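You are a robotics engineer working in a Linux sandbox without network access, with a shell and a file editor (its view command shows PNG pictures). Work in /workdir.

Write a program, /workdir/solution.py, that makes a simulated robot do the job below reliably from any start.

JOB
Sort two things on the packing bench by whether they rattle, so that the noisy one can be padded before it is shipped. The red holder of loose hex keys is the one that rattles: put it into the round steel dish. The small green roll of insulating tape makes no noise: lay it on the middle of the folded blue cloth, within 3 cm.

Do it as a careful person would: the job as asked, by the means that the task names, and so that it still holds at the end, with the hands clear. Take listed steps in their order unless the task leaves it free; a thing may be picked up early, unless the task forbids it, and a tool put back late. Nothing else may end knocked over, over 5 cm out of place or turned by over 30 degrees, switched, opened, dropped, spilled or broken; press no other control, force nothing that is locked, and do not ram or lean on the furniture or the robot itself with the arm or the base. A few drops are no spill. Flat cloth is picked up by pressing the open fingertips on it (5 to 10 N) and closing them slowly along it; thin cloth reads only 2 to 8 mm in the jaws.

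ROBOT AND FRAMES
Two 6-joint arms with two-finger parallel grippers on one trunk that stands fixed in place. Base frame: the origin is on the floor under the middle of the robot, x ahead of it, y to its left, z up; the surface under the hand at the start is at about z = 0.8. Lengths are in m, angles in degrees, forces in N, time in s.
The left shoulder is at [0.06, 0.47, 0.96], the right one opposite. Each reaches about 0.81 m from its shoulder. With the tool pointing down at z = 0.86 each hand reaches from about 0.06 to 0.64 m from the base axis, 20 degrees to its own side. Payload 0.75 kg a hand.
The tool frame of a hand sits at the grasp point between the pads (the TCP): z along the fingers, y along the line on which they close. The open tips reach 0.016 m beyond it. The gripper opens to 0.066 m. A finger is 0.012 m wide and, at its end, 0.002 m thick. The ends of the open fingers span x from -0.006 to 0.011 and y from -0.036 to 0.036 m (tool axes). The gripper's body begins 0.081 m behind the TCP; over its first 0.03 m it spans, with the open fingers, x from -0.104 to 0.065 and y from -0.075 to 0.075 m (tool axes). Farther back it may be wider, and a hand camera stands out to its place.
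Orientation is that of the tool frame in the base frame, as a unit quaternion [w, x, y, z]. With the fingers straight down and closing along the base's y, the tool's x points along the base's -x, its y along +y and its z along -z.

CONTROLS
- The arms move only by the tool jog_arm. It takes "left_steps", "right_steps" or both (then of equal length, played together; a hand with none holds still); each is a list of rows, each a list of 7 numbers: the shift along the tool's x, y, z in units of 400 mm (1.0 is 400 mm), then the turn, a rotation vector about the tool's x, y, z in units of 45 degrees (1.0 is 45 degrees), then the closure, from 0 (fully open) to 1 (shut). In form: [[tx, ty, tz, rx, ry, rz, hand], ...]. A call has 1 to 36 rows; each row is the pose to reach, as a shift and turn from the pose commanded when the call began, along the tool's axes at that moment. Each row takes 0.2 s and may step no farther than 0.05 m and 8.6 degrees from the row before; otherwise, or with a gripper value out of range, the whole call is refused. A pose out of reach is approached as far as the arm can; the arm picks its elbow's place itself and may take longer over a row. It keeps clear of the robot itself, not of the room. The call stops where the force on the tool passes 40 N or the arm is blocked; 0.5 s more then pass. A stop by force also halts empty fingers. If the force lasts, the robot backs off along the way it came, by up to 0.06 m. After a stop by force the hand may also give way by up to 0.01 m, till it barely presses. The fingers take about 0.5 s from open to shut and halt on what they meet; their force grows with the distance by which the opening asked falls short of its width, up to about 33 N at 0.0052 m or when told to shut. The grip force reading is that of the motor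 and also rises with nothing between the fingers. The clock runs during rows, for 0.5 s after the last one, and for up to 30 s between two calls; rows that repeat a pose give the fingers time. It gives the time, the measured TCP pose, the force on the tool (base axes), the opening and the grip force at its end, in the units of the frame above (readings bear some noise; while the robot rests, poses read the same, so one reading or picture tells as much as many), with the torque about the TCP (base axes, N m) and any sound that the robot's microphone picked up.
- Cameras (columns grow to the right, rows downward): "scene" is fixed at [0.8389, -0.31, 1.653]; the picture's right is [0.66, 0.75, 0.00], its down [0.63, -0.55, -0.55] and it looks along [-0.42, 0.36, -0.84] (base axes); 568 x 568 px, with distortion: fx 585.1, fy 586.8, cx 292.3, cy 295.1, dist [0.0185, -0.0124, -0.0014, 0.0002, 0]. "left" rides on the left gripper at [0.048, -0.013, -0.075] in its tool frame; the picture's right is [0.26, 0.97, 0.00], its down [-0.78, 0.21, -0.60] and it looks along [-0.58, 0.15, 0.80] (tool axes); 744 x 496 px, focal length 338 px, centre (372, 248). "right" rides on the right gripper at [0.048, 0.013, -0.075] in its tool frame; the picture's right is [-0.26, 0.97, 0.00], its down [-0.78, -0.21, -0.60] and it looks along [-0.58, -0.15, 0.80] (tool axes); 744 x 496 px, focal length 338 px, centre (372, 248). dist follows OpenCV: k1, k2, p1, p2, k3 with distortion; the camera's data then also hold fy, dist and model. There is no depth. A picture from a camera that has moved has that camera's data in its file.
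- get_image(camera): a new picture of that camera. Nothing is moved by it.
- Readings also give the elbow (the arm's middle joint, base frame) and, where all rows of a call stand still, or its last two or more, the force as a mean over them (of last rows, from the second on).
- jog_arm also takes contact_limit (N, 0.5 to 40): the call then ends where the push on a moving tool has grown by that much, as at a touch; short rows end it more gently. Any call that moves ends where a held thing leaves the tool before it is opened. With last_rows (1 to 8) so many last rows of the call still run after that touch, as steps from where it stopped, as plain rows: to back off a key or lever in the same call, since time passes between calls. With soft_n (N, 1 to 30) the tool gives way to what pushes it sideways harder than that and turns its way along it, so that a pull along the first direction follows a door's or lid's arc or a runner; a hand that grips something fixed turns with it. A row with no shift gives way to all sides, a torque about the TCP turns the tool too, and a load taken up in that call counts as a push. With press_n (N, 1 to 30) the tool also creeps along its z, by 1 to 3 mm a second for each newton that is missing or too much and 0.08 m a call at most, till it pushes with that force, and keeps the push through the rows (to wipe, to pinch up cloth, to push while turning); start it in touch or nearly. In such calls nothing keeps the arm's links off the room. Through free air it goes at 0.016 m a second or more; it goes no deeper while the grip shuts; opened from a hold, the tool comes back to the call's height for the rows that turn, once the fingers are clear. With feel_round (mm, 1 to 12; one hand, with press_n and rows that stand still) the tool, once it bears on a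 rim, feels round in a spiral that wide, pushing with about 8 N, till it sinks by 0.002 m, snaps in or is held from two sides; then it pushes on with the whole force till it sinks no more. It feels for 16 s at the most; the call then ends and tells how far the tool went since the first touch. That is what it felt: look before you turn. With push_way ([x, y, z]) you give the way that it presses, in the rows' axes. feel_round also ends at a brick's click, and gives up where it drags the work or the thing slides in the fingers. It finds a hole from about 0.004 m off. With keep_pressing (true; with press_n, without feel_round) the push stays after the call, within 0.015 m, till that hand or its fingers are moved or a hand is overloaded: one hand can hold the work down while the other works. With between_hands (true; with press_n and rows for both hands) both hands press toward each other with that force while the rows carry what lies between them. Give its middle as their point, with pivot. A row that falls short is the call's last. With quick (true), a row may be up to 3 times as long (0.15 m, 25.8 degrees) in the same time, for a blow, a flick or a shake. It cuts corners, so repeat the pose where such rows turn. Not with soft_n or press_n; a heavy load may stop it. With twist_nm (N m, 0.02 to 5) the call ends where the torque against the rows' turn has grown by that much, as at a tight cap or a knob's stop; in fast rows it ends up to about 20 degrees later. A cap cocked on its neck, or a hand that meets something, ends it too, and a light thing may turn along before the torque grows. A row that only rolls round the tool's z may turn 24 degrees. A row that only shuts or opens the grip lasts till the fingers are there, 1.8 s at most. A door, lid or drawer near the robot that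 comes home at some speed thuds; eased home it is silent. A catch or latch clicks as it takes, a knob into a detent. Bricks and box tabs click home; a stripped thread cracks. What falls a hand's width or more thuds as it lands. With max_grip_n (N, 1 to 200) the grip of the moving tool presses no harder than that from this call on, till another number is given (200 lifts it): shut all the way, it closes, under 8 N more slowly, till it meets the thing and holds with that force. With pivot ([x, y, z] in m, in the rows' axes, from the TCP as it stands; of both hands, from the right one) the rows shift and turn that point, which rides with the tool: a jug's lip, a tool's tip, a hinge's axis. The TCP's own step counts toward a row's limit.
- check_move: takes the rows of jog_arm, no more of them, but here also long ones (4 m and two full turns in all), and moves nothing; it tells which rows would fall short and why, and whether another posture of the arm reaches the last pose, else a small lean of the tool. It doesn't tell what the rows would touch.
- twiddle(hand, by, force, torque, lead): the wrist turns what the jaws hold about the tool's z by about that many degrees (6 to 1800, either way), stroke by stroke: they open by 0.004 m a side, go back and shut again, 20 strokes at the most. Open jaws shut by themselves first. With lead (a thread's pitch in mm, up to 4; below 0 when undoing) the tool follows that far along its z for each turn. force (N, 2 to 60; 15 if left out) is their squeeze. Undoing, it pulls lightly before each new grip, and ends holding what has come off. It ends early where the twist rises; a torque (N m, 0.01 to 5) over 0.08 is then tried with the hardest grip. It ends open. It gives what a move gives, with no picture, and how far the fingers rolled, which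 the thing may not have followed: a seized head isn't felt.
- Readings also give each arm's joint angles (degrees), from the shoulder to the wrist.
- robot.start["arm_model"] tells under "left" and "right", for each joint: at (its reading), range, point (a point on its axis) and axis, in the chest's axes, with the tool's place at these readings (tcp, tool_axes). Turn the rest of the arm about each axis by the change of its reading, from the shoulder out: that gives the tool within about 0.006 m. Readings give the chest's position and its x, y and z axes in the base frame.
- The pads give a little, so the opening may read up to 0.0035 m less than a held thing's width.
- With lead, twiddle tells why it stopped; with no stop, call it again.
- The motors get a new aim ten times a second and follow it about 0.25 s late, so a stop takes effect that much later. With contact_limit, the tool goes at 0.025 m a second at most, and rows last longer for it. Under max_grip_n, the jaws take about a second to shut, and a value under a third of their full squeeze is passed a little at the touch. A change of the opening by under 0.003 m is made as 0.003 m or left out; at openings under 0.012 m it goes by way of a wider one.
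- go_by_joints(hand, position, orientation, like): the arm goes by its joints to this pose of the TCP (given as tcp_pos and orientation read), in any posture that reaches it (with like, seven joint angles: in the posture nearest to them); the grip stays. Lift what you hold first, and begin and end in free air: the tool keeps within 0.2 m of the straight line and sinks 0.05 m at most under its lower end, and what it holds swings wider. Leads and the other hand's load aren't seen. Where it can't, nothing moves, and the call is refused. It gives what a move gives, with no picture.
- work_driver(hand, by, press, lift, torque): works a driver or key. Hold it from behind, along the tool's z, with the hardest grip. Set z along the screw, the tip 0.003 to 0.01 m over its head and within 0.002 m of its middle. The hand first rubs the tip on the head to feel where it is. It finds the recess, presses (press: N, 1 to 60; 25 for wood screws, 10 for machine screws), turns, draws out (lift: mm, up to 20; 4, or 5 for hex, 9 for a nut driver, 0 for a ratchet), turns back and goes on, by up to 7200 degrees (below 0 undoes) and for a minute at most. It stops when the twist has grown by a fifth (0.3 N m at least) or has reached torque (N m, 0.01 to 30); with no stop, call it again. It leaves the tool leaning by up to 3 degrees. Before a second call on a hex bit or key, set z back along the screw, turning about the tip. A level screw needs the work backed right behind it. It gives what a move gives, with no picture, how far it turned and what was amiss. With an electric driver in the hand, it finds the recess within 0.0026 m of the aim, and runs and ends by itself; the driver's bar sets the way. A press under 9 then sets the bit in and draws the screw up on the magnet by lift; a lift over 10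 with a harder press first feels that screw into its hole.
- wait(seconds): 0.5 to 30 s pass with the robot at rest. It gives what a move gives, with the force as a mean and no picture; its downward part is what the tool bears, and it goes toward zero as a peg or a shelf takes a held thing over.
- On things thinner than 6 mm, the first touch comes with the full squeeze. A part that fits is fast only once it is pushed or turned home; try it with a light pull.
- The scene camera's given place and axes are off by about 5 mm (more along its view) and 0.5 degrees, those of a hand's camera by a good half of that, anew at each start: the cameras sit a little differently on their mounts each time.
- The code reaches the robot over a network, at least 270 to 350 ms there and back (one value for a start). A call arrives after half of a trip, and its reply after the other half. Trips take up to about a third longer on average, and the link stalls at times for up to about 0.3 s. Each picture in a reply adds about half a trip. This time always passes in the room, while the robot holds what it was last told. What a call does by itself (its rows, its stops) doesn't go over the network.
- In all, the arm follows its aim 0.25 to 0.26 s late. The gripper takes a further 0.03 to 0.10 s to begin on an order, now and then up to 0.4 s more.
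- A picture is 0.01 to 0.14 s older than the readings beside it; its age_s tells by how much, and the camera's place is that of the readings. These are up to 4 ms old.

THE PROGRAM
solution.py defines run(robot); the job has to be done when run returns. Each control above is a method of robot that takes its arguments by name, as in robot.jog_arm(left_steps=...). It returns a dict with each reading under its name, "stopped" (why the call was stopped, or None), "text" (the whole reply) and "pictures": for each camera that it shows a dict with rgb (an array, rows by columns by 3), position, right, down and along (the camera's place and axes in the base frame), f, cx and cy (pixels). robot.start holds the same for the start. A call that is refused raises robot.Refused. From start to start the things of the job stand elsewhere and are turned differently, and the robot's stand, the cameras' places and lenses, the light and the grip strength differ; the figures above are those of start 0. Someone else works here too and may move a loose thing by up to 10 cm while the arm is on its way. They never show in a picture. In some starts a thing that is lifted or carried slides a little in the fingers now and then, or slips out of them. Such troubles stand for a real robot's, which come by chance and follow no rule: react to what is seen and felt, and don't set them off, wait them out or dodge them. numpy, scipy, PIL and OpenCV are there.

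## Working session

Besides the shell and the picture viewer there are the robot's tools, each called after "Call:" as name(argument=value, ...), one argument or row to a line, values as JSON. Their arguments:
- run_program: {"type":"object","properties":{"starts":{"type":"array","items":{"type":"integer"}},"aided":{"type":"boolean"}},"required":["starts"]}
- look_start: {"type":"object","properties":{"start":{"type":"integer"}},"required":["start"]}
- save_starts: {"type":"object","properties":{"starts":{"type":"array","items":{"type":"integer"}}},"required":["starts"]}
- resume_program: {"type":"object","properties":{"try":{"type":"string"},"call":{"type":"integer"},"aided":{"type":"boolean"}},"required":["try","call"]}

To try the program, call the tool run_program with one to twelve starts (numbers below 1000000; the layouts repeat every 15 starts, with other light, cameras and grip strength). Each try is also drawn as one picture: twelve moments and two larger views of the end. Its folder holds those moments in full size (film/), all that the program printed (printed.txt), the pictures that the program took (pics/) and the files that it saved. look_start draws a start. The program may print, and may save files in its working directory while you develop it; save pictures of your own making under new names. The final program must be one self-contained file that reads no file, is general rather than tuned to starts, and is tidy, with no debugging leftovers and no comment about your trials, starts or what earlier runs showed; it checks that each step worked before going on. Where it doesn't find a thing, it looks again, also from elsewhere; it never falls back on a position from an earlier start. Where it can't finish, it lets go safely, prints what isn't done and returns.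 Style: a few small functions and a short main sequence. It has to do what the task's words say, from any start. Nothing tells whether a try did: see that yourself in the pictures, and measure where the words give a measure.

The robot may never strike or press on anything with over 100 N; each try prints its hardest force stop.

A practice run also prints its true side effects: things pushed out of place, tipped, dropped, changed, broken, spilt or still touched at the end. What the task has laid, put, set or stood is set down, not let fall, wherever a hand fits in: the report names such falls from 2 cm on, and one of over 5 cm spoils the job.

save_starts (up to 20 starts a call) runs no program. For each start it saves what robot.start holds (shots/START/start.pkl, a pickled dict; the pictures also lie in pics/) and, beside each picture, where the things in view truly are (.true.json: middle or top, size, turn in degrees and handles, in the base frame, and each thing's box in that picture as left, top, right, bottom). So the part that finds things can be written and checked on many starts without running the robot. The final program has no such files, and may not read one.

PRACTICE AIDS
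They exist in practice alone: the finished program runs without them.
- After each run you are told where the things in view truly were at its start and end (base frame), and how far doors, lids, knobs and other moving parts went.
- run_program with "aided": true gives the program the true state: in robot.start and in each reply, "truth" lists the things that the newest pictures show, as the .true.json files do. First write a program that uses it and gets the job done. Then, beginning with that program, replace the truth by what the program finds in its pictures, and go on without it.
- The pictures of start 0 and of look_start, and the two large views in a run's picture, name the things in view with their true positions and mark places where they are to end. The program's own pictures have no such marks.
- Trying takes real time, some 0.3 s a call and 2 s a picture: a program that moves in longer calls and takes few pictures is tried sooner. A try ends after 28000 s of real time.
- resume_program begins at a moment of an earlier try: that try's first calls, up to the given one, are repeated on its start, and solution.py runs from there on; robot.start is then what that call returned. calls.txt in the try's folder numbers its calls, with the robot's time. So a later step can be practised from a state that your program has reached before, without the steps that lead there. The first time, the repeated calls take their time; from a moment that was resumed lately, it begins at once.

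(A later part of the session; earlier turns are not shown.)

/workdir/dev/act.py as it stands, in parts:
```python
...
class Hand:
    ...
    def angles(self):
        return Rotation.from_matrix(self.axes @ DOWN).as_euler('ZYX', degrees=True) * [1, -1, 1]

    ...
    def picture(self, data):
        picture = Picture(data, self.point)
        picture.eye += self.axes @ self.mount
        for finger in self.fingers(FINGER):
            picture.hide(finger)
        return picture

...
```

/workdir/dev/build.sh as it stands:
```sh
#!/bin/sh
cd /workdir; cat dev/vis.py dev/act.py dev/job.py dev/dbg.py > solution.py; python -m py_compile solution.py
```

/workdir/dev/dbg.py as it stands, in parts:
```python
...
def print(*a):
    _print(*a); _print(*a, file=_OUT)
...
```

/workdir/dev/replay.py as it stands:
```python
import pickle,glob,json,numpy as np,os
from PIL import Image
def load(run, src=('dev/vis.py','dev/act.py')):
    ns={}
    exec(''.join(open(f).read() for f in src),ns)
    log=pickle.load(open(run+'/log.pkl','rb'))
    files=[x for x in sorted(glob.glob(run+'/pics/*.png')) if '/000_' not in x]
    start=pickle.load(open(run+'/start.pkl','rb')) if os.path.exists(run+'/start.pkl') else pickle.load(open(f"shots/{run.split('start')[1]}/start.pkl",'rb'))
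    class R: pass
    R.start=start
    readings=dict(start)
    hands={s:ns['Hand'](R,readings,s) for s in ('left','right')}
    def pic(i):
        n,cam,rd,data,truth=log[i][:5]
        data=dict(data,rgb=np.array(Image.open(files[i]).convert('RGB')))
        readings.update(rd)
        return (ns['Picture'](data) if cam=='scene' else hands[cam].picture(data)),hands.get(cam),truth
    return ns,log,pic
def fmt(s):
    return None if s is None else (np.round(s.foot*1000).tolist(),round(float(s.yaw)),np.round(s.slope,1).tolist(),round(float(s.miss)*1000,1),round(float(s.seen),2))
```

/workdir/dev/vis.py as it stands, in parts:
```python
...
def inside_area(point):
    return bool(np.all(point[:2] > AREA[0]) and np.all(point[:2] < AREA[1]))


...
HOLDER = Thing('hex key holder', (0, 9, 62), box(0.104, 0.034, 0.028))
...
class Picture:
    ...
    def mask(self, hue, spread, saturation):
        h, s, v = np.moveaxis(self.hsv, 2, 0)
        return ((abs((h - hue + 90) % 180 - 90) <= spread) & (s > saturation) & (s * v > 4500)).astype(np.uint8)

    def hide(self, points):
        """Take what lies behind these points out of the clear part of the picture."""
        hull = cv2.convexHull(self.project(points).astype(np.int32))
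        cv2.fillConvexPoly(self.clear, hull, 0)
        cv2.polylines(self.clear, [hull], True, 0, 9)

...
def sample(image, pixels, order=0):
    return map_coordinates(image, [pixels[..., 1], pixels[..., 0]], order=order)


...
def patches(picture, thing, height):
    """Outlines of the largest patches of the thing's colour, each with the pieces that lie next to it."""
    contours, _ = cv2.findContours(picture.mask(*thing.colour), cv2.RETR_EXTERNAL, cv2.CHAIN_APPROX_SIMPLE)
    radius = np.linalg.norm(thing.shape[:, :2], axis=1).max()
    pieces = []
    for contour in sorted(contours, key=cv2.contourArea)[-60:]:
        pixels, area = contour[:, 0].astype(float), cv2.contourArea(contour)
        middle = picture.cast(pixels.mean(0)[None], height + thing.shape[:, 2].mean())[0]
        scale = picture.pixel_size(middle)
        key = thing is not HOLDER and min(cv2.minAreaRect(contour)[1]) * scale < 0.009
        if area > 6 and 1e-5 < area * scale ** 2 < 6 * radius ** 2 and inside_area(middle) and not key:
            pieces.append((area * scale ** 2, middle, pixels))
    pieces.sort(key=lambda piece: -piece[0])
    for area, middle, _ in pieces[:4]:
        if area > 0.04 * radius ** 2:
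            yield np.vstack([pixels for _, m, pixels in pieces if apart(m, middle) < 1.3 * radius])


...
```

View /tmp/m.png

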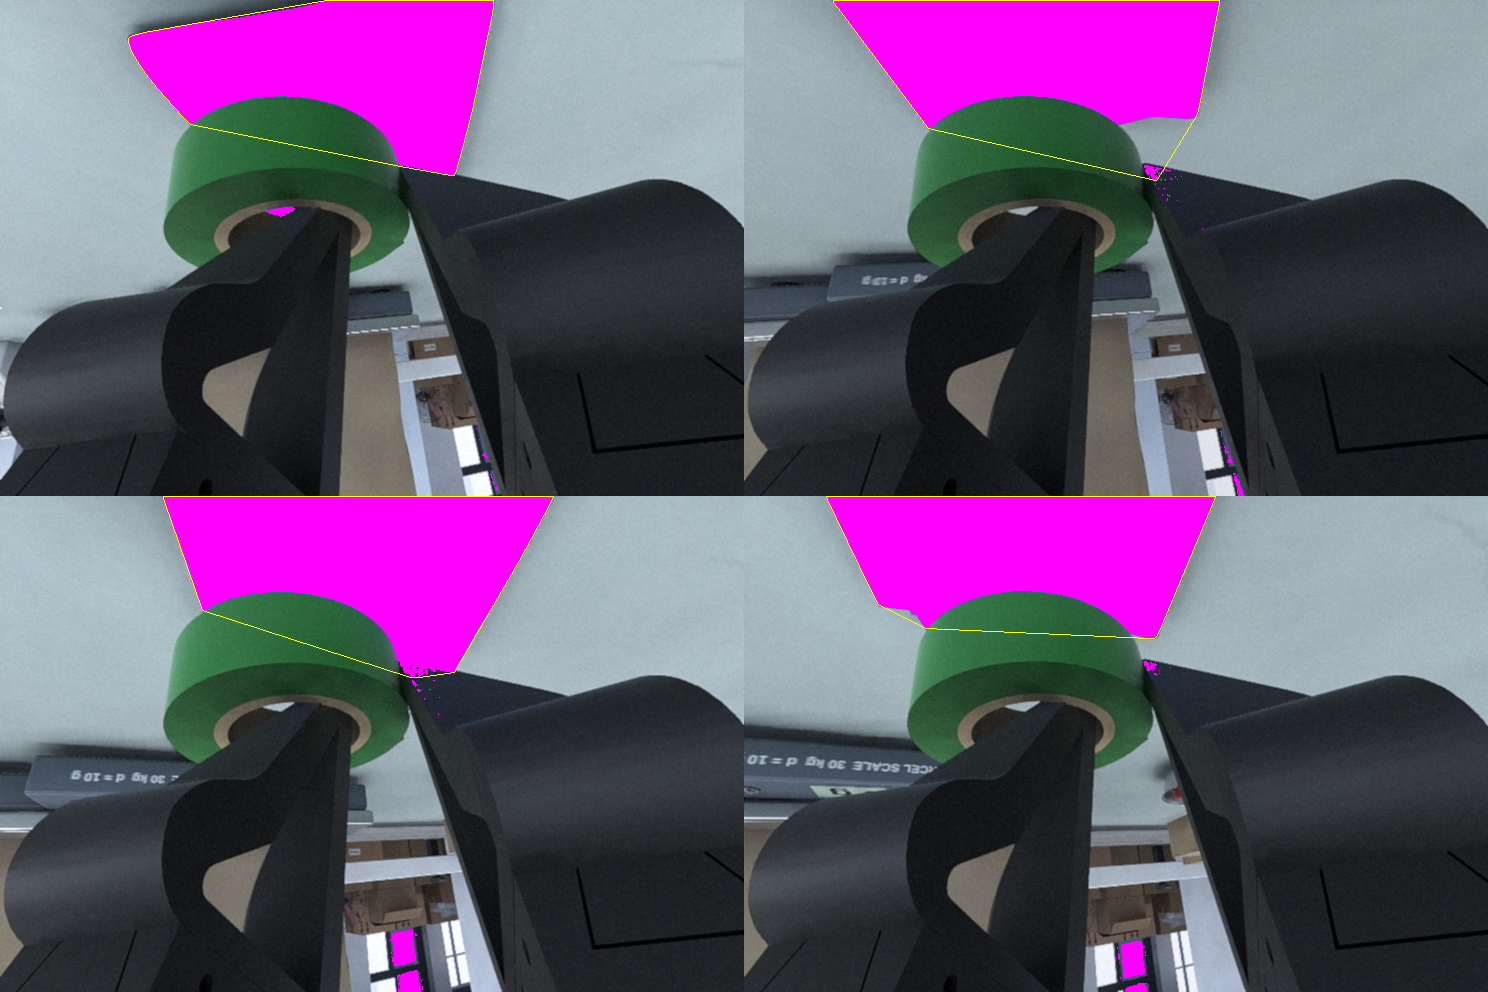

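```bash
cd /workdir && cp dev/vis.py dev/vis_prev.py && python - <<'EOF'
s=open('dev/vis.py').read()
old="""    contours, _ = cv2.findContours(picture.mask(*thing.colour), cv2.RETR_EXTERNAL, cv2.CHAIN_APPROX_SIMPLE)
"""
new="""    mask = picture.mask(*thing.colour) & picture.clear
    contours, _ = cv2.findContours(mask, cv2.RETR_EXTERNAL, cv2.CHAIN_APPROX_SIMPLE)
"""
assert old in s
open('dev/vis.py','w').write(s.replace(old,new))
EOF
cat > dev/t_clear.py <<'EOF'
import sys,re; sys.path.insert(0,'dev')
from replay import *
from multiprocessing import Pool
def one(run):
    A=load(run,('dev/vis_prev.py','dev/act.py')); B=load(run)
    lines=open(run+'/trace.txt').read().split('\n'); out=[]
    for k,l in enumerate(lines):
        m=re.match(r'  pic (\d+) (left|right)',l)
        if not m: continue
        i=int(m[1]); nxt=' '.join(lines[k+1:k+3])
        res=[]
        for ns,log,pic in (A,B):
            p,h,truth=pic(i)
            thing=ns['HOLDER'] if m[2]=='left' else ns['TAPE']
            T={t['name'][:4]:np.array(t['centre']) for t in truth}
            t=T.get('hex ' if m[2]=='left' else 'insu')
            r={}
            if t is None: res.append(r); continue
            if lines[k+1].strip().startswith('find_thing') and t[2]<0.816:
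                s=ns['find_loose'](p,thing); r['loose']=None if s is None else (s.foot-t)[:2]
            if lines[k+1].strip().startswith('find_near') and t[2]>0.86:
                e=np.array([float(x) for x in re.search(r'array\(\[([^\]]*)',lines[k+1])[1].split(',')])/1000
                s=ns['find_near'](p,thing,thing.shape,e,h.angles[0],(0,0)); r['near']=None if s is None else (s.foot-t)[:2]
            if m[2]=='right' and t[2]>0.86 and 'fold' in T:
                p.hide(thing.shape+t-[0,0,0.009])
                g=ns['Sighting'](None,np.r_[T['fold'][:2],0.8],[x for x in truth if x['name'][:4]=='fold'][0]['yaw'],0,0,0)
                s=ns['find_cloth'](p,g); r['cloth']=None if s is None else (s.foot-T['fold'])[:2]
            res.append(r)
        for key in res[0]: out.append((run,i,m[2],key,res[0][key],res[1][key]))
    return out
if __name__=='__main__':
    runs=[r for a in sys.argv[1:] for r in sorted(glob.glob(a)) if os.path.exists(r+'/start.pkl')]
    R=sum(Pool(os.cpu_count()).map(one,runs),[])
    pickle.dump(R,open('/tmp/R.pkl','wb'))
    for side in ('left','right'):
        for key in ('loose','near','cloth'):
            rows=[r for r in R if r[2]==side and r[3]==key]
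            if not rows: continue
            d=np.array([[np.nan if x is None else np.linalg.norm(x)*1000 for x in r[4:]] for r in rows])
            print(side,key,len(rows),'none',np.isnan(d).sum(0),'rms',np.sqrt(np.nanmean(d**2,0)).round(1),'max',np.nanmax(d,0).round(1))
            for r,x in zip(rows,d):
                if np.isnan(x).sum()==1 or (r[4] is not None and r[5] is not None and np.linalg.norm(r[4]-r[5])>0.003): print('   ',r[0],r[1],x.round(1))
EOF
nproc; time OMP_NUM_THREADS=1 OPENBLAS_NUM_THREADS=1 python dev/t_clear.py 'runs/01[0-6]_*'
```

```text
2
left loose 305 none [2 1] rms [6.3 7. ] max [28.5 55.6]
    runs/010_start18 3 [8.6 7.5]
    runs/011_start15 2 [ 2.6 15.3]
    runs/011_start18 3 [ nan 55.6]
    runs/013_start15 2 [2.6 3.3]
    runs/013_start17 2 [17.4  4.7]
left near 22 none [1 1] rms [4.6 8. ] max [11.3 27.2]
    runs/013_start16 10 [5.9 3.7]
    runs/014_start16 9 [11.3 27.2]
    runs/014_start20 25 [3.8 7.7]
    runs/015_start29 10 [ 4.  15.9]
right loose 97 none [0 0] rms [8.7 8.8] max [16.4 16.4]
right near 15 none [0 0] rms [5.6 5.6] max [11.  11.2]
right cloth 70 none [ 5 13] rms [9.9 7.7] max [51.5 17.3]
    runs/010_start17 10 [12.9  3.4]
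    runs/010_start2 12 [10.9  nan]
    runs/010_start21 26 [ 1.5 11.4]
    runs/010_start23 12 [4.9 nan]
    runs/011_start16 17 [11.5  nan]
    runs/011_start17 66 [4.6 7.2]
    runs/011_start17 67 [ 8.7 13.3]
    runs/015_start17 17 [2.8 nan]
    runs/015_start20 29 [2.3 nan]
    runs/015_start29 20 [12.1  nan]
    runs/015_start31 19 [12.2  nan]
    runs/015_start40 16 [6.8 nan]
    runs/016_start32 19 [ 4.7 12.8]
    runs/016_start43 25 [51.5  7.4]
    runs/016_start43 26 [9.9 2.6]
real	2m27.887s
user	4m38.556s
sys	0m5.435s
```

```bash
cd /workdir && cp dev/vis_prev.py dev/vis.py && python - <<'EOF'
s=open('dev/vis.py').read()
old="""        key = thing is not HOLDER and min(cv2.minAreaRect(contour)[1]) * scale < 0.009
        if area > 6 and 1e-5 < area * scale ** 2 < 6 * radius ** 2 and inside_area(middle) and not key:
"""
new="""        thin = min(cv2.minAreaRect(contour)[1]) * scale < 0.009
        if thing is not HOLDER and (thin or not sample(picture.clear, pixels).any()):
            continue        # a coloured hex key, or a gleam on a finger
        if area > 6 and 1e-5 < area * scale ** 2 < 6 * radius ** 2 and inside_area(middle):
"""
assert old in s
open('dev/vis.py','w').write(s.replace(old,new))
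EOF
time OMP_NUM_THREADS=1 OPENBLAS_NUM_THREADS=1 python dev/t_clear.py 'runs/01[0-6]_*'
```

```text
left loose 305 none [2 2] rms [6.3 6.3] max [28.5 28.5]
left near 22 none [1 1] rms [4.6 4.6] max [11.3 11.3]
right loose 97 none [0 0] rms [8.7 8.7] max [16.4 16.4]
right near 15 none [0 0] rms [5.6 5.6] max [11. 11.]
right cloth 70 none [5 4] rms [9.9 7.7] max [51.5 17. ]
    runs/010_start21 26 [ 1.5 10.1]
    runs/015_start31 19 [12.2  4.2]
    runs/016_start32 28 [ nan 12.5]
    runs/016_start43 25 [51.5  7.8]
real	2m24.628s
user	4m32.535s
sys	0m3.187s
```

```bash
cd /workdir && rm dev/vis_prev.py; sh dev/build.sh && tail -3 solution.py
```

```text
    finally:
        print(' '.join(EV), '| pics', len(LOG), 'calls', spy.n, 't', spy.last['time_s'])
        pickle.dump(LOG, open('log.pkl', 'wb')); pickle.dump(dict(robot.start), open('start.pkl', 'wb')); _OUT.close()
```

Call:
run_program(
  starts=[60,61,62,64,65,66,67,70,71,72,73,74],
  aided=true,
)

```text
start 60: the program ran to its end; ended at 169 s after 84 calls; force stops 0; side effects: none; picture: runs/017_start60/film.png
truly, at the start (base frame, m): hex key set middle [0.375, 0.106, 0.814], turned -51.0 degrees; steel parts dish middle [0.565, 0.213, 0.821], turned -47.0 degrees; insulating tape middle [0.334, -0.113, 0.809], turned 151.0 degrees; folded cleaning cloth middle [0.564, -0.161, 0.81], turned 175.0 degrees
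truly, at the end (base frame, m): hex key set middle [0.568, 0.21, 0.828], turned -26.0 degrees; steel parts dish middle [0.565, 0.213, 0.821], turned -47.0 degrees; insulating tape middle [0.56, -0.165, 0.83], turned 134.0 degrees; folded cleaning cloth middle [0.563, -0.163, 0.81], turned 175.0 degrees; pen middle [0.58, 0.55, 0.805], turned -96.0 degrees
truly, parts that move: tare key slides from 0 (shut) to 2 (open) mm: -0 at the start, -0 to -0 on the way, -0 at the end
S grip6 lined picked down . S+ S grip15 lined picked down . S+ S+ S+ | pics 16 calls 84 t 166.1

start 61: the program ran to its end; ended at 171 s after 85 calls; force stops 0; side effects: none; picture: runs/017_start61/film.png
truly, at the start (base frame, m): hex key set middle [0.353, 0.154, 0.814], turned 135.0 degrees; steel parts dish middle [0.597, 0.078, 0.821], turned 138.0 degrees; insulating tape middle [0.257, -0.053, 0.809], turned 160.0 degrees; folded cleaning cloth middle [0.363, -0.236, 0.81], turned 180.0 degrees; tare key middle [0.645, -0.375, 0.85], slid to -0.0 (shut 0.0, open 0.002)
truly, at the end (base frame, m): hex key set middle [0.593, 0.08, 0.828], turned 146.0 degrees; steel parts dish middle [0.597, 0.078, 0.821], turned 138.0 degrees; insulating tape middle [0.368, -0.241, 0.83], turned 132.0 degrees; folded cleaning cloth middle [0.363, -0.236, 0.81], turned 179.0 degrees; tare key middle [0.645, -0.375, 0.85], slid to -0.0 (shut 0.0, open 0.002); shipping label middle [0.54, -0.64, 0.801], turned -85.0 degrees
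truly, parts that move: tare key slides from 0 (shut) to 2 (open) mm: -0 at the start, -0 to -0 on the way, -0 at the end
S grip24 lined picked down . S+ S grip0 lined picked down . S+ S+ S+ | pics 18 calls 85 t 167.0

start 62: the program ran to its end; ended at 160 s after 81 calls; force stops 0; side effects: none; picture: runs/017_start62/film.png
truly, at the start (base frame, m): hex key set middle [0.399, 0.179, 0.814], turned 130.0 degrees; steel parts dish middle [0.613, 0.207, 0.821], turned -151.0 degrees; insulating tape middle [0.271, -0.017, 0.809], turned 113.0 degrees; folded cleaning cloth middle [0.382, -0.21, 0.81], turned -171.0 degrees; pen middle [0.53, 0.5, 0.805], turned -96.0 degrees
truly, at the end (base frame, m): hex key set middle [0.613, 0.208, 0.828], turned 156.0 degrees; steel parts dish middle [0.613, 0.207, 0.821], turned -151.0 degrees; insulating tape middle [0.377, -0.211, 0.83], turned 93.0 degrees; folded cleaning cloth middle [0.38, -0.212, 0.81], turned -171.0 degrees; pen middle [0.53, 0.5, 0.805], turned -96.0 degrees; marker pen middle [0.6, 0.48, 0.809], turned -82.0 degrees; tare key middle [0.645, -0.375, 0.85], slid to -0.0 (shut 0.0, open 0.002); shipping label middle [0.54, -0.64, 0.801], turned -85.0 degrees
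truly, parts that move: tare key slides from 0 (shut) to 2 (open) mm: -0 at the start, -0 to -0 on the way, -0 at the end
S grip18 lined picked down . S+ S grip0 lined picked down . S+ S+ S+ | pics 16 calls 81 t 156.9

start 64: the program ran to its end; ended at 206 s after 101 calls; force stops 0; side effects: none; picture: runs/017_start64/film.png
truly, at the start (base frame, m): hex key set middle [0.442, 0.153, 0.814], turned 89.0 degrees; steel parts dish middle [0.688, 0.132, 0.821], turned -103.0 degrees; insulating tape middle [0.323, 0.055, 0.809], turned -111.0 degrees; folded cleaning cloth middle [0.544, -0.085, 0.81], turned -21.0 degrees
truly, at the end (base frame, m): hex key set middle [0.689, 0.133, 0.828], turned 152.0 degrees; steel parts dish middle [0.688, 0.132, 0.821], turned -103.0 degrees; insulating tape middle [0.533, -0.084, 0.83], turned -137.0 degrees; folded cleaning cloth middle [0.537, -0.087, 0.81], turned -21.0 degrees; pen middle [0.58, 0.55, 0.805], turned -96.0 degrees; shipping label middle [0.59, -0.59, 0.801], turned -85.0 degrees
truly, parts that move: tare key slides from 0 (shut) to 2 (open) mm: -0 at the start, -0 to -0 on the way, -0 at the end
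S grip39 grip39 lined picked down . S+ S grip21 lined picked down . S+ S+ S+ | pics 18 calls 101 t 202.7

start 65: the program ran to its end; ended at 192 s after 94 calls; force stops 0; side effects: none; picture: runs/017_start65/film.png
truly, at the start (base frame, m): hex key set middle [0.261, 0.172, 0.814], turned -22.0 degrees; steel parts dish middle [0.617, 0.161, 0.821], turned 154.0 degrees; insulating tape middle [0.354, 0.063, 0.809], turned 160.0 degrees; folded cleaning cloth middle [0.361, -0.226, 0.81], turned 77.0 degrees
truly, at the end (base frame, m): hex key set middle [0.621, 0.158, 0.828], turned -32.0 degrees; steel parts dish middle [0.617, 0.161, 0.821], turned 154.0 degrees; insulating tape middle [0.358, -0.228, 0.83], turned 137.0 degrees; folded cleaning cloth middle [0.359, -0.227, 0.81], turned 77.0 degrees; pen middle [0.53, 0.6, 0.805], turned -96.0 degrees; tare key middle [0.645, -0.275, 0.85], slid to -0.0 (shut 0.0, open 0.002); marker pen middle [0.6, 0.58, 0.809], turned -82.0 degrees; shipping label middle [0.63, -0.53, 0.801], turned -94.0 degrees
truly, parts that move: tare key slides from 0 (shut) to 2 (open) mm: -0 at the start, -0 to -0 on the way, -0 at the end
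S grip21 lined picked down . S+ S grip18 lined picked down . S+ S+ S+ | pics 18 calls 94 t 189.0

start 66: the program ran to its end; ended at 169 s after 82 calls; force stops 0; side effects: none; picture: runs/017_start66/film.png
truly, at the start (base frame, m): hex key set middle [0.399, 0.158, 0.814], turned -147.0 degrees; steel parts dish middle [0.572, 0.123, 0.821], turned 22.0 degrees; insulating tape middle [0.532, -0.061, 0.809], turned 0.0 degrees; folded cleaning cloth middle [0.481, -0.335, 0.81], turned 110.0 degrees; tare key middle [0.695, -0.325, 0.85], slid to -0.0 (shut 0.0, open 0.002)
truly, at the end (base frame, m): hex key set middle [0.579, 0.13, 0.828], turned 148.0 degrees; steel parts dish middle [0.572, 0.123, 0.821], turned 22.0 degrees; insulating tape middle [0.479, -0.337, 0.83], turned -26.0 degrees; folded cleaning cloth middle [0.481, -0.335, 0.81], turned 110.0 degrees; shipping label middle [0.59, -0.59, 0.801], turned -85.0 degrees
truly, parts that move: tare key slides from 0 (shut) to 2 (open) mm: -0 at the start, -0 to -0 on the way, -0 at the end
S grip18 lined picked down . S+ S grip24 lined picked down . S+ S+ S+ | pics 16 calls 82 t 165.2

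start 67: the program ran to its end; ended at 193 s after 97 calls; force stops 0; side effects: none; picture: runs/017_start67/film.png
truly, at the start (base frame, m): hex key set middle [0.278, 0.157, 0.814], turned -57.0 degrees; steel parts dish middle [0.607, 0.11, 0.821], turned 33.0 degrees; insulating tape middle [0.297, -0.021, 0.809], turned 90.0 degrees; folded cleaning cloth middle [0.467, -0.335, 0.81], turned -140.0 degrees; tare key middle [0.645, -0.325, 0.85], slid to -0.0 (shut 0.0, open 0.002)
truly, at the end (base frame, m): hex key set middle [0.608, 0.111, 0.828], turned -34.0 degrees; steel parts dish middle [0.607, 0.11, 0.821], turned 33.0 degrees; insulating tape middle [0.468, -0.338, 0.83], turned 50.0 degrees; folded cleaning cloth middle [0.467, -0.335, 0.81], turned -140.0 degrees; pen middle [0.53, 0.55, 0.805], turned -96.0 degrees; shipping label middle [0.54, -0.59, 0.801], turned -85.0 degrees; tare key middle [0.645, -0.325, 0.85], slid to -0.0 (shut 0.0, open 0.002); marker pen middle [0.6, 0.53, 0.809], turned -82.0 degrees
truly, parts that move: tare key slides from 0 (shut) to 2 (open) mm: -0 at the start, -0 to -0 on the way, -0 at the end
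S grip21 lined picked down . S+ S grip0 LOST S grip3 lined picked down . S+ S+ S+ | pics 20 calls 97 t 189.9

start 70: the program ran to its end; ended at 189 s after 86 calls; force stops 0; side effects: none; picture: runs/017_start70/film.png
truly, at the start (base frame, m): hex key set middle [0.312, 0.187, 0.814], turned 120.0 degrees; steel parts dish middle [0.737, 0.216, 0.821], turned -174.0 degrees; insulating tape middle [0.529, 0.013, 0.809], turned -169.0 degrees; folded cleaning cloth middle [0.485, -0.174, 0.81], turned 76.0 degrees
truly, at the end (base frame, m): hex key set middle [0.743, 0.215, 0.828], turned 158.0 degrees; steel parts dish middle [0.737, 0.216, 0.821], turned -174.0 degrees; insulating tape middle [0.481, -0.173, 0.83], turned 164.0 degrees; folded cleaning cloth middle [0.485, -0.174, 0.81], turned 76.0 degrees; pen middle [0.58, 0.6, 0.805], turned -96.0 degrees
truly, parts that move: tare key slides from 0 (shut) to 2 (open) mm: -0 at the start, -0 to -0 on the way, -0 at the end
S grip36 lined picked down . S+ S grip36 lined picked down . S+ S+ S+ | pics 16 calls 86 t 185.2

start 71: the program ran to its end; ended at 178 s after 90 calls; force stops 0; side effects: none; picture: runs/017_start71/film.png
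truly, at the start (base frame, m): hex key set middle [0.443, 0.222, 0.814], turned -61.0 degrees; steel parts dish middle [0.679, 0.201, 0.821], turned -2.0 degrees; insulating tape middle [0.504, 0.006, 0.809], turned 147.0 degrees; folded cleaning cloth middle [0.34, -0.12, 0.81], turned -7.0 degrees; tare key middle [0.645, -0.275, 0.85], slid to -0.0 (shut 0.0, open 0.002)
truly, at the end (base frame, m): hex key set middle [0.677, 0.207, 0.828], turned -18.0 degrees; steel parts dish middle [0.681, 0.203, 0.821], turned 2.0 degrees; insulating tape middle [0.338, -0.118, 0.83], turned 149.0 degrees; folded cleaning cloth middle [0.34, -0.12, 0.81], turned -7.0 degrees; shipping label middle [0.54, -0.54, 0.801], turned -85.0 degrees; tare key middle [0.645, -0.275, 0.85], slid to -0.0 (shut 0.0, open 0.002)
truly, parts that move: tare key slides from 0 (shut) to 2 (open) mm: -0 at the start, -0 to -0 on the way, -0 at the end
S grip33 lined picked down . S+ S grip33 lined picked down . S+ S+ S+ | pics 18 calls 90 t 173.7

start 72: the program ran to its end; ended at 241 s after 125 calls; force stops 0; side effects: none; picture: runs/017_start72/film.png
truly, at the start (base frame, m): hex key set middle [0.371, 0.115, 0.814], turned -61.0 degrees; steel parts dish middle [0.685, 0.298, 0.821], turned 41.0 degrees; insulating tape middle [0.403, -0.026, 0.809], turned 159.0 degrees; folded cleaning cloth middle [0.575, -0.1, 0.81], turned -14.0 degrees
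truly, at the end (base frame, m): hex key set middle [0.688, 0.303, 0.832], turned -14.0 degrees; steel parts dish middle [0.685, 0.298, 0.821], turned 41.0 degrees; insulating tape middle [0.573, -0.102, 0.83], turned 142.0 degrees; folded cleaning cloth middle [0.574, -0.101, 0.81], turned -14.0 degrees
truly, parts that move: tare key slides from 0 (shut) to 2 (open) mm: -0 at the start, -0 to -0 on the way, -0 at the end
S grip24 grip24 lined picked SLIP UNDELIVERED S grip24 side picked down . S+ S grip27 lined picked down . S+ S+ S+ | pics 24 calls 125 t 237.4

start 73: the program ran to its end; ended at 173 s after 86 calls; force stops 0; side effects: none; picture: runs/017_start73/film.png
truly, at the start (base frame, m): hex key set middle [0.498, 0.189, 0.814], turned -46.0 degrees; steel parts dish middle [0.715, 0.172, 0.821], turned 143.0 degrees; insulating tape middle [0.41, 0.084, 0.809], turned -156.0 degrees; folded cleaning cloth middle [0.449, -0.159, 0.81], turned 107.0 degrees
truly, at the end (base frame, m): hex key set middle [0.718, 0.167, 0.828], turned -26.0 degrees; steel parts dish middle [0.715, 0.172, 0.821], turned 143.0 degrees; insulating tape middle [0.444, -0.162, 0.83], turned 165.0 degrees; folded cleaning cloth middle [0.446, -0.163, 0.81], turned 107.0 degrees
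truly, parts that move: tare key slides from 0 (shut) to 2 (open) mm: -0 at the start, -0 to -0 on the way, -0 at the end
S grip39 lined picked down . S+ S grip33 lined picked down . S+ S+ S+ | pics 16 calls 86 t 170.0

start 74: the program ran to its end; ended at 193 s after 95 calls; force stops 0; side effects: none; picture: runs/017_start74/film.png
truly, at the start (base frame, m): hex key set middle [0.328, 0.055, 0.814], turned 178.0 degrees; steel parts dish middle [0.563, 0.272, 0.821], turned 173.0 degrees; insulating tape middle [0.465, 0.075, 0.809], turned -35.0 degrees; folded cleaning cloth middle [0.458, -0.127, 0.81], turned -94.0 degrees; tare key middle [0.645, -0.275, 0.85], slid to -0.0 (shut 0.0, open 0.002)
truly, at the end (base frame, m): hex key set middle [0.563, 0.265, 0.828], turned 157.0 degrees; steel parts dish middle [0.563, 0.272, 0.821], turned 173.0 degrees; insulating tape middle [0.417, -0.126, 0.83], turned -61.0 degrees; folded cleaning cloth middle [0.458, -0.127, 0.81], turned -94.0 degrees; pen middle [0.53, 0.6, 0.805], turned -96.0 degrees; tare key middle [0.645, -0.275, 0.85], slid to -0.0 (shut 0.0, open 0.002); marker pen middle [0.6, 0.58, 0.809], turned -82.0 degrees
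truly, parts that move: tare key slides from 0 (shut) to 2 (open) mm: -0 at the start, -0 to -0 on the way, -0 at the end
S grip0 grip0 lined picked down . S+ S grip33 lined picked down . S+ S+ S+ | pics 19 calls 95 t 189.1
```

```bash
cd /workdir && grep -n '' runs/017_start74/trace.txt | cut -c1-220 | sed -n '60,200p'
```

```text
60:92 l d7 at [547 269 843] err [0 0 0] [-23   2   0] q [69  0 68 -1] F [ 2 -1  3] w35.4 
61:93 l d4 at [547 269 839] err [0 0 0] [-23   2   0] q [69  0 68 -1] F [ 2 -1  4] w35.4 
62:95 l d4 at [548 269 837] err [1 0 2] [-23   2   0] q [70  0 67 -1] F [ 4 -1  6] w35.4 
63:97 l d4 at [548 268 834] err [1 0 1] [-23   3   0] q [70  0 66 -1] F [ 6 -2  6] w35.4 
64:   jaws [0.0514] 0.0515 0.1 [547. 269. 832.] 
65:101 l d64 at [542 271 870] err [ -5   2 -26] [-23  -1   0] q [66  0 76 -1] F [-2  1 -9] w51.5 
66:104 l d26 at [541 270 896] err [0 0 0] [-23  -1   0] q [63  0 80 -1] F [-1  0 -9] w51.5 
67:     set_down True
68:     put_back None
69:     deliver True
70:108 l d317 at [ 290  400 1048] err [0 0 8] [-17   2   0] q [114   0  87  -1] F [12 -5  5] w51.5 
71:  pic 8 scene call 52 hex [0.563, 0.265, 0.828]157.0 stee[0.563, 0.272, 0.821]173.0 insu[0.465, 0.075, 0.809]-35.0 fold[0.458, -0.127, 0.81]-94.0
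72:     find ('steel dish', ([556, 259, 800], 0, [0.0, 0.0], 0.0, 0.98, ''), [1.36, 0.98, 1.39])
73:     find_thing ([565, 207, 876], 26, [-1.4, 53.0], 2.9, 0.81, 'SIDE')
74:     is_placed True
75:     survey True
76:  pic 9 scene call 53 hex [0.563, 0.265, 0.828]157.0 stee[0.563, 0.272, 0.821]173.0 insu[0.465, 0.075, 0.809]-35.0 fold[0.458, -0.127, 0.81]-94.0
77:     find ('blue cloth', ([396, -135, 800], 88, [0.0, 0.0], 12.2, 0.84, ''), '')
78:     find_thing ([452, 65, 800], 2, [0.0, 0.0], 2.1, 1.0, '')
79:     is_placed False
80:     survey False
81:   jaws [0.037] 0.037 0.1 [ 289. -401. 1041.] 
82:     choose_grip [53.74281055 33.          0.        ]
83:119 r d453 at [390  13 893] err [ 1 -4 -3] [54 32 -1] q [83 -4 34  5] F [-12 -17   0] w37.0 
84:  pic 10 right call 56 hex [0.563, 0.265, 0.828]157.0 stee[0.563, 0.272, 0.821]173.0 insu[0.465, 0.075, 0.809]-35.0 fold[0.458, -0.127, 0.81]-94.0
85:     find_thing ([470, 68, 797], 31, [-0.0, -0.0], 0.2, 0.92, '')
86:121 r d17 at [403  21 893] err [-2  2  1] [54 33  0] q [80 -1 34  2] F [-13 -17   0] w37.0 
87:  pic 11 right call 58 hex [0.563, 0.265, 0.828]157.0 stee[0.563, 0.272, 0.821]173.0 insu[0.465, 0.075, 0.809]-35.0 fold[0.458, -0.127, 0.81]-94.0
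88:     find_thing ([469, 68, 797], 47, [-0.0, -0.0], 0.1, 0.96, '')
89:124 r d44 at [428  51 871] err [0 1 0] [54 33  0] q [67 -1 38  2] F [-15 -20   0] w37.0 
90:126 r d12 at [431  54 861] err [-1 -1  0] [54 33  0] q [66 -1 38  2] F [-15 -18   2] w37.0 
91:128 r d8 at [435  61 856] err [1 2 0] [54 33  0] q [63 -1 38  2] F [-15 -21   0] w37.0 
92:130 r d4 at [436  61 854] err [0 0 2] [54 33  0] q [63 -1 38  2] F [-6 -8  4] w37.0 
93:131 r d4 at [436  61 849] err [ 0 -1 -1] [54 33  0] q [63 -1 37  2] F [ -9 -11   3] w37.0 
94:133 r d4 at [437  63 845] err [ 0 -1 -2] [54 33  0] q [62 -1 37  2] F [-13 -19   2] w37.0 
95:  pic 12 right call 65 hex [0.563, 0.265, 0.828]157.0 stee[0.563, 0.272, 0.821]173.0 insu[0.465, 0.075, 0.809]-35.0 fold[0.458, -0.127, 0.81]-94.0
96:     find_thing ([469, 69, 798], 23, [-0.0, -0.0], 0.1, 0.92, '')
97:     line_up ([469, 69, 798], 23, [-0.0, -0.0], 0.1, 0.92, '')
98:135 r d16 at [444  72 833] err [1 0 0] [54 33  0] q [58 -1 38  2] F [-15 -22   2] w37.0 
99:137 r d10 at [446  75 824] err [1 0 0] [54 33  0] q [56 -1 38  2] F [-16 -23   1] w37.0 
100:139 r d6 at [447  78 819] err [ 0 -1 -1] [54 33  0] q [55 -1 38  2] F [-16 -24   2] w37.0 
101:140 r d5 at [449  81 815] err [0 0 1] [54 33  0] q [53 -1 39  2] F [-17 -24   2] w37.0 
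102:142 r d4 at [450  83 812] err [0 0 0] [54 33  0] q [52 -1 39  2] F [-17 -25   4] w37.0 
103:   jaws [0] 0.0167 29.2 [450.  84. 812.] 
104:147 r d82 at [447  80 861] err [ -3  -4 -33] [54 30  0] q [47 -1 50  2] F [ 1  2 -9] w16.7 
105:150 r d33 at [447  79 894] err [0 0 0] [54 30  0] q [43 -1 55  2] F [-1 -3 -9] w16.7 
106:     pick True
107:154 r d264 at [ 327 -150  909] err [ 4  4 13] [29 32  1] q [122 -28  29  49] F [ 8 13 -4] w16.1 
108:  pic 13 right call 75 hex [0.563, 0.265, 0.828]157.0 stee[0.563, 0.272, 0.821]173.0 insu[0.335, -0.163, 0.908]-60.0 fold[0.458, -0.127, 0.81]-94.0
109:     find_near (([338, -170, 896], 29, [-0.8, -4.4], 0.3, 0.54, ''), 'exp', array([ 337., -171.,  894.]))
110:     find ('blue cloth', ([461, -131, 800], 88, [1.9, -0.9], 1.5, 0.24, ''), '')
111:  pic 14 scene call 76 hex [0.563, 0.265, 0.828]157.0 stee[0.563, 0.272, 0.821]173.0 insu[0.335, -0.163, 0.908]-60.0 fold[0.458, -0.127, 0.81]-94.0
112:     find ('blue cloth', ([396, -135, 800], 88, [0.0, 0.0], 12.2, 0.84, ''), '')
113:158 r d85 at [ 398 -113  918] err [-4 -2  9] [28 31  1] q [104 -19  34  36] F [-11 -12  -2] w16.1 
114:  pic 15 right call 78 hex [0.563, 0.265, 0.828]157.0 stee[0.563, 0.272, 0.821]173.0 insu[0.406, -0.127, 0.917]-61.0 fold[0.458, -0.127, 0.81]-94.0
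115:     find ('blue cloth', ([447, -132, 800], 86, [0.1, -1.9], 1.4, 0.32, ''), '')
116:161 r d20 at [ 414 -112  906] err [ 0 -1  0] [28 31  1] q [102 -18  33  34] F [-11 -11   0] w16.1 
117:163 r d12 at [ 417 -108  898] err [3 3 4] [28 31  1] q [102 -19  31  35] F [1 1 5] w16.1 
118:165 r d13 at [ 415 -111  887] err [1 0 2] [28 31  1] q [104 -21  29  36] F [2 2 6] w16.1 
119:167 r d12 at [ 415 -112  875] err [ 1 -1 -1] [28 31  1] q [105 -22  27  38] F [3 2 6] w16.1 
120:168 r d12 at [ 414 -111  864] err [0 0 1] [28 31  1] q [106 -24  26  40] F [3 2 6] w15.8 
121:170 r d12 at [ 413 -112  851] err [ 0  0 -1] [28 31  1] q [106 -26  24  42] F [3 3 6] w15.8 
122:172 r d8 at [ 413 -111  843] err [0 0 0] [28 32  1] q [107 -27  22  44] F [3 3 6] w15.8 
123:174 r d5 at [ 413 -111  839] err [0 0 0] [28 32  1] q [107 -28  22  45] F [2 0 5] w15.8 
124:175 r d4 at [ 414 -110  835] err [0 1 0] [28 31  1] q [107 -29  21  45] F [2 1 6] w15.8 
125:177 r d4 at [ 413 -110  833] err [0 1 1] [28 32  1] q [107 -29  21  46] F [2 4 7] w15.8 
126:   jaws [0.0318] 0.0319 0.1 [ 414. -110.  833.] 
127:182 r d61 at [ 409 -116  870] err [ -5  -6 -24] [29 29  0] q [105 -21  30  36] F [ -1  -2 -10] w31.9 
128:184 r d24 at [ 409 -116  893] err [ 0  0 -1] [29 29  0] q [103 -19  33  34] F [ -2  -1 -10] w31.9 
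129:     set_down True
130:     put_back None
131:     deliver True
132:189 r d341 at [ 289 -401 1040] err [-1 -1  0] [17  1  2] q [115   2  87  -2] F [-3  0 -9] w31.9 
133:  pic 16 scene call 93 hex [0.563, 0.265, 0.828]157.0 stee[0.563, 0.272, 0.821]173.0 insu[0.417, -0.126, 0.83]-61.0 fold[0.458, -0.127, 0.81]-94.0
134:     find ('blue cloth', ([393, -135, 800], 89, [-0.0, 0.0], 6.0, 0.73, ''), '')
135:     find_thing ([403, -136, 820], 83, [0.0, 0.0], 0.6, 1.0, '')
136:     is_placed True
137:     survey True
138:  pic 17 scene call 94 hex [0.563, 0.265, 0.828]157.0 stee[0.563, 0.272, 0.821]173.0 insu[0.417, -0.126, 0.83]-61.0 fold[0.458, -0.127, 0.81]-94.0
139:     find ('steel dish', ([555, 259, 800], 0, [0.0, 0.0], 0.0, 0.97, ''), [1.35, 0.97, 1.39])
140:     find_thing ([565, 207, 877], 26, [-1.3, 53.1], 2.9, 0.81, 'SIDE')
141:     is_placed True
142:     survey True
143:  pic 18 scene call 95 hex [0.563, 0.265, 0.828]157.0 stee[0.563, 0.272, 0.821]173.0 insu[0.417, -0.126, 0.83]-61.0 fold[0.458, -0.127, 0.81]-94.0
144:     find ('blue cloth', ([393, -135, 800], 89, [-0.0, 0.0], 6.0, 0.73, ''), '')
145:     find_thing ([403, -136, 820], 79, [0.0, 0.0], 0.6, 1.0, '')
146:     is_placed True
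147:     survey True
148:S grip0 grip0 lined picked down . S+ S grip33 lined picked down . S+ S+ S+ | pics 19 calls 95 t 189.1
```

View /workdir/runs/017_start74/film.png

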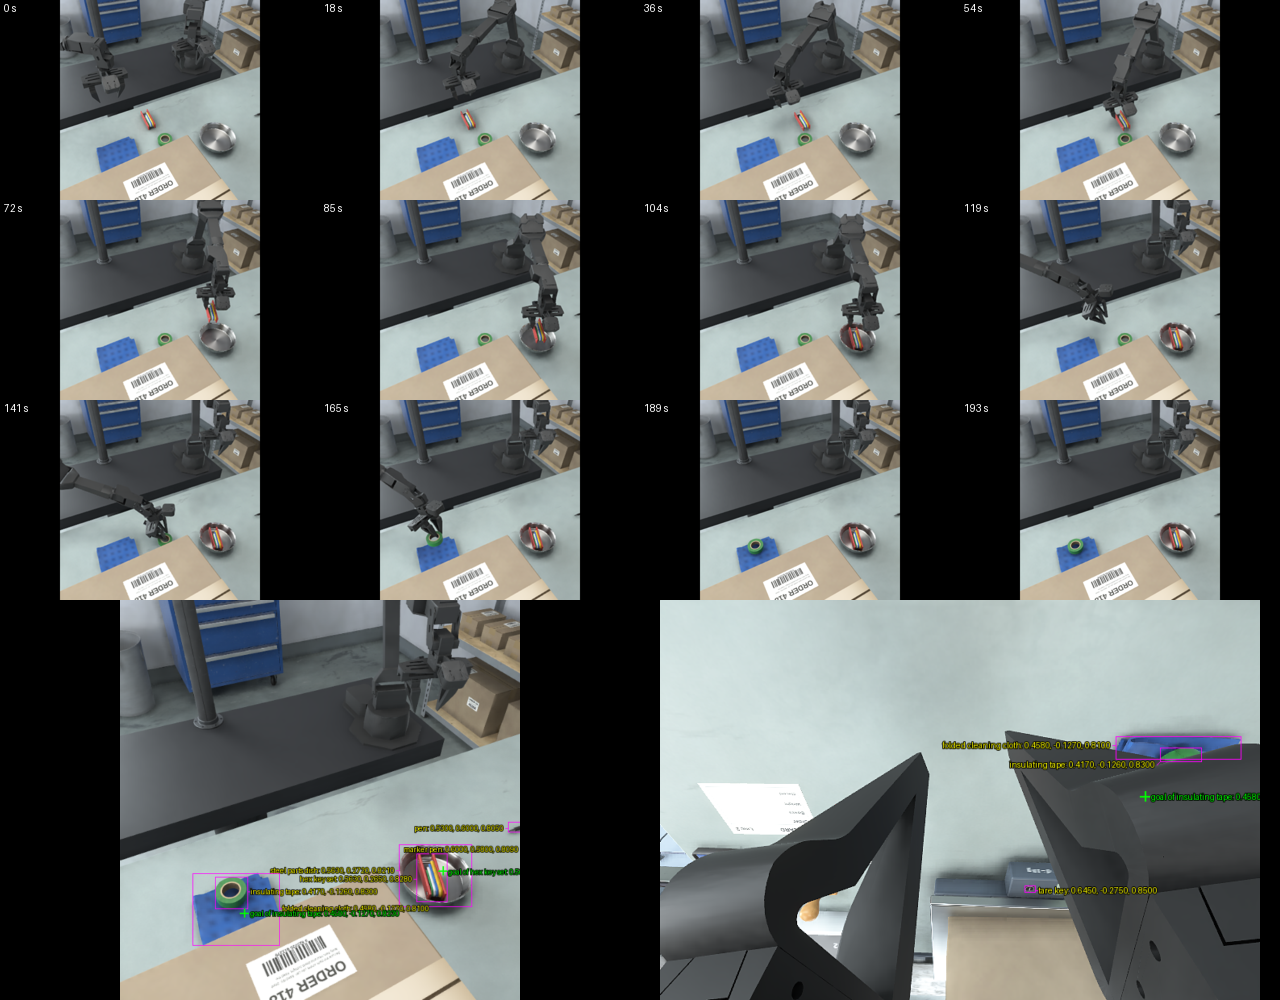

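Call:
save_starts(
  starts=[60,61,62,63,64,65,66,67,68,69,70,71,72,73,74,75,76,77,78,79],
)

```text
shots/60: start.pkl, pics/000_scene.true.json, pics/000_right.true.json, pics/000_left.true.json
shots/61: start.pkl, pics/000_scene.true.json, pics/000_right.true.json, pics/000_left.true.json
shots/62: start.pkl, pics/000_scene.true.json, pics/000_right.true.json, pics/000_left.true.json
shots/63: start.pkl, pics/000_scene.true.json, pics/000_right.true.json, pics/000_left.true.json
shots/64: start.pkl, pics/000_scene.true.json, pics/000_right.true.json, pics/000_left.true.json
shots/65: start.pkl, pics/000_scene.true.json, pics/000_right.true.json, pics/000_left.true.json
shots/66: start.pkl, pics/000_scene.true.json, pics/000_right.true.json, pics/000_left.true.json
shots/67: start.pkl, pics/000_scene.true.json, pics/000_right.true.json, pics/000_left.true.json
shots/68: start.pkl, pics/000_scene.true.json, pics/000_right.true.json, pics/000_left.true.json
shots/69: start.pkl, pics/000_scene.true.json, pics/000_right.true.json, pics/000_left.true.json
shots/70: start.pkl, pics/000_scene.true.json, pics/000_right.true.json, pics/000_left.true.json
shots/71: start.pkl, pics/000_scene.true.json, pics/000_right.true.json, pics/000_left.true.json
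shots/72: start.pkl, pics/000_scene.true.json, pics/000_right.true.json, pics/000_left.true.json
shots/73: start.pkl, pics/000_scene.true.json, pics/000_right.true.json, pics/000_left.true.json
shots/74: start.pkl, pics/000_scene.true.json, pics/000_right.true.json, pics/000_left.true.json
shots/75: start.pkl, pics/000_scene.true.json, pics/000_right.true.json, pics/000_left.true.json
shots/76: start.pkl, pics/000_scene.true.json, pics/000_right.true.json, pics/000_left.true.json
shots/77: start.pkl, pics/000_scene.true.json, pics/000_right.true.json, pics/000_left.true.json
shots/78: start.pkl, pics/000_scene.true.json, pics/000_right.true.json, pics/000_left.true.json
shots/79: start.pkl, pics/000_scene.true.json, pics/000_right.true.json, pics/000_left.true.json
```

Call:
save_starts(
  starts=[80,81,82,83,84,85,86,87,88,89,90,91,92,93,94,95,96,97,98,99],
)

```text
shots/80: start.pkl, pics/000_scene.true.json, pics/000_right.true.json, pics/000_left.true.json
shots/81: start.pkl, pics/000_scene.true.json, pics/000_right.true.json, pics/000_left.true.json
shots/82: start.pkl, pics/000_scene.true.json, pics/000_right.true.json, pics/000_left.true.json
shots/83: start.pkl, pics/000_scene.true.json, pics/000_right.true.json, pics/000_left.true.json
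shots/84: start.pkl, pics/000_scene.true.json, pics/000_right.true.json, pics/000_left.true.json
shots/85: start.pkl, pics/000_scene.true.json, pics/000_right.true.json, pics/000_left.true.json
shots/86: start.pkl, pics/000_scene.true.json, pics/000_right.true.json, pics/000_left.true.json
shots/87: start.pkl, pics/000_scene.true.json, pics/000_right.true.json, pics/000_left.true.json
shots/88: start.pkl, pics/000_scene.true.json, pics/000_right.true.json, pics/000_left.true.json
shots/89: start.pkl, pics/000_scene.true.json, pics/000_right.true.json, pics/000_left.true.json
shots/90: start.pkl, pics/000_scene.true.json, pics/000_right.true.json, pics/000_left.true.json
shots/91: start.pkl, pics/000_scene.true.json, pics/000_right.true.json, pics/000_left.true.json
shots/92: start.pkl, pics/000_scene.true.json, pics/000_right.true.json, pics/000_left.true.json
shots/93: start.pkl, pics/000_scene.true.json, pics/000_right.true.json, pics/000_left.true.json
shots/94: start.pkl, pics/000_scene.true.json, pics/000_right.true.json, pics/000_left.true.json
shots/95: start.pkl, pics/000_scene.true.json, pics/000_right.true.json, pics/000_left.true.json
shots/96: start.pkl, pics/000_scene.true.json, pics/000_right.true.json, pics/000_left.true.json
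shots/97: start.pkl, pics/000_scene.true.json, pics/000_right.true.json, pics/000_left.true.json
shots/98: start.pkl, pics/000_scene.true.json, pics/000_right.true.json, pics/000_left.true.json
shots/99: start.pkl, pics/000_scene.true.json, pics/000_right.true.json, pics/000_left.true.json
```

Call:
save_starts(
  starts=[100,101,102,103,104,105,106,107,108,109,110,111,112,113,114,115,116,117,118,119],
)

```text
shots/100: start.pkl, pics/000_scene.true.json, pics/000_right.true.json, pics/000_left.true.json
shots/101: start.pkl, pics/000_scene.true.json, pics/000_right.true.json, pics/000_left.true.json
shots/102: start.pkl, pics/000_scene.true.json, pics/000_right.true.json, pics/000_left.true.json
shots/103: start.pkl, pics/000_scene.true.json, pics/000_right.true.json, pics/000_left.true.json
shots/104: start.pkl, pics/000_scene.true.json, pics/000_right.true.json, pics/000_left.true.json
shots/105: start.pkl, pics/000_scene.true.json, pics/000_right.true.json, pics/000_left.true.json
shots/106: start.pkl, pics/000_scene.true.json, pics/000_right.true.json, pics/000_left.true.json
shots/107: start.pkl, pics/000_scene.true.json, pics/000_right.true.json, pics/000_left.true.json
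shots/108: start.pkl, pics/000_scene.true.json, pics/000_right.true.json, pics/000_left.true.json
shots/109: start.pkl, pics/000_scene.true.json, pics/000_right.true.json, pics/000_left.true.json
shots/110: start.pkl, pics/000_scene.true.json, pics/000_right.true.json, pics/000_left.true.json
shots/111: start.pkl, pics/000_scene.true.json, pics/000_right.true.json, pics/000_left.true.json
shots/112: start.pkl, pics/000_scene.true.json, pics/000_right.true.json, pics/000_left.true.json
shots/113: start.pkl, pics/000_scene.true.json, pics/000_right.true.json, pics/000_left.true.json
shots/114: start.pkl, pics/000_scene.true.json, pics/000_right.true.json, pics/000_left.true.json
shots/115: start.pkl, pics/000_scene.true.json, pics/000_right.true.json, pics/000_left.true.json
shots/116: start.pkl, pics/000_scene.true.json, pics/000_right.true.json, pics/000_left.true.json
shots/117: start.pkl, pics/000_scene.true.json, pics/000_right.true.json, pics/000_left.true.json
shots/118: start.pkl, pics/000_scene.true.json, pics/000_right.true.json, pics/000_left.true.json
shots/119: start.pkl, pics/000_scene.true.json, pics/000_right.true.json, pics/000_left.true.json
```

Call:
save_starts(
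  starts=[120,121,122,123,124,125,126,127,128,129,130,131,132,133,134,135,136,137,138,139],
)

```text
shots/120: start.pkl, pics/000_scene.true.json, pics/000_right.true.json, pics/000_left.true.json
shots/121: start.pkl, pics/000_scene.true.json, pics/000_right.true.json, pics/000_left.true.json
shots/122: start.pkl, pics/000_scene.true.json, pics/000_right.true.json, pics/000_left.true.json
shots/123: start.pkl, pics/000_scene.true.json, pics/000_right.true.json, pics/000_left.true.json
shots/124: start.pkl, pics/000_scene.true.json, pics/000_right.true.json, pics/000_left.true.json
shots/125: start.pkl, pics/000_scene.true.json, pics/000_right.true.json, pics/000_left.true.json
shots/126: start.pkl, pics/000_scene.true.json, pics/000_right.true.json, pics/000_left.true.json
shots/127: start.pkl, pics/000_scene.true.json, pics/000_right.true.json, pics/000_left.true.json
shots/128: start.pkl, pics/000_scene.true.json, pics/000_right.true.json, pics/000_left.true.json
shots/129: start.pkl, pics/000_scene.true.json, pics/000_right.true.json, pics/000_left.true.json
shots/130: start.pkl, pics/000_scene.true.json, pics/000_right.true.json, pics/000_left.true.json
shots/131: start.pkl, pics/000_scene.true.json, pics/000_right.true.json, pics/000_left.true.json
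shots/132: start.pkl, pics/000_scene.true.json, pics/000_right.true.json, pics/000_left.true.json
shots/133: start.pkl, pics/000_scene.true.json, pics/000_right.true.json, pics/000_left.true.json
shots/134: start.pkl, pics/000_scene.true.json, pics/000_right.true.json, pics/000_left.true.json
shots/135: start.pkl, pics/000_scene.true.json, pics/000_right.true.json, pics/000_left.true.json
shots/136: start.pkl, pics/000_scene.true.json, pics/000_right.true.json, pics/000_left.true.json
shots/137: start.pkl, pics/000_scene.true.json, pics/000_right.true.json, pics/000_left.true.json
shots/138: start.pkl, pics/000_scene.true.json, pics/000_right.true.json, pics/000_left.true.json
shots/139: start.pkl, pics/000_scene.true.json, pics/000_right.true.json, pics/000_left.true.json
```

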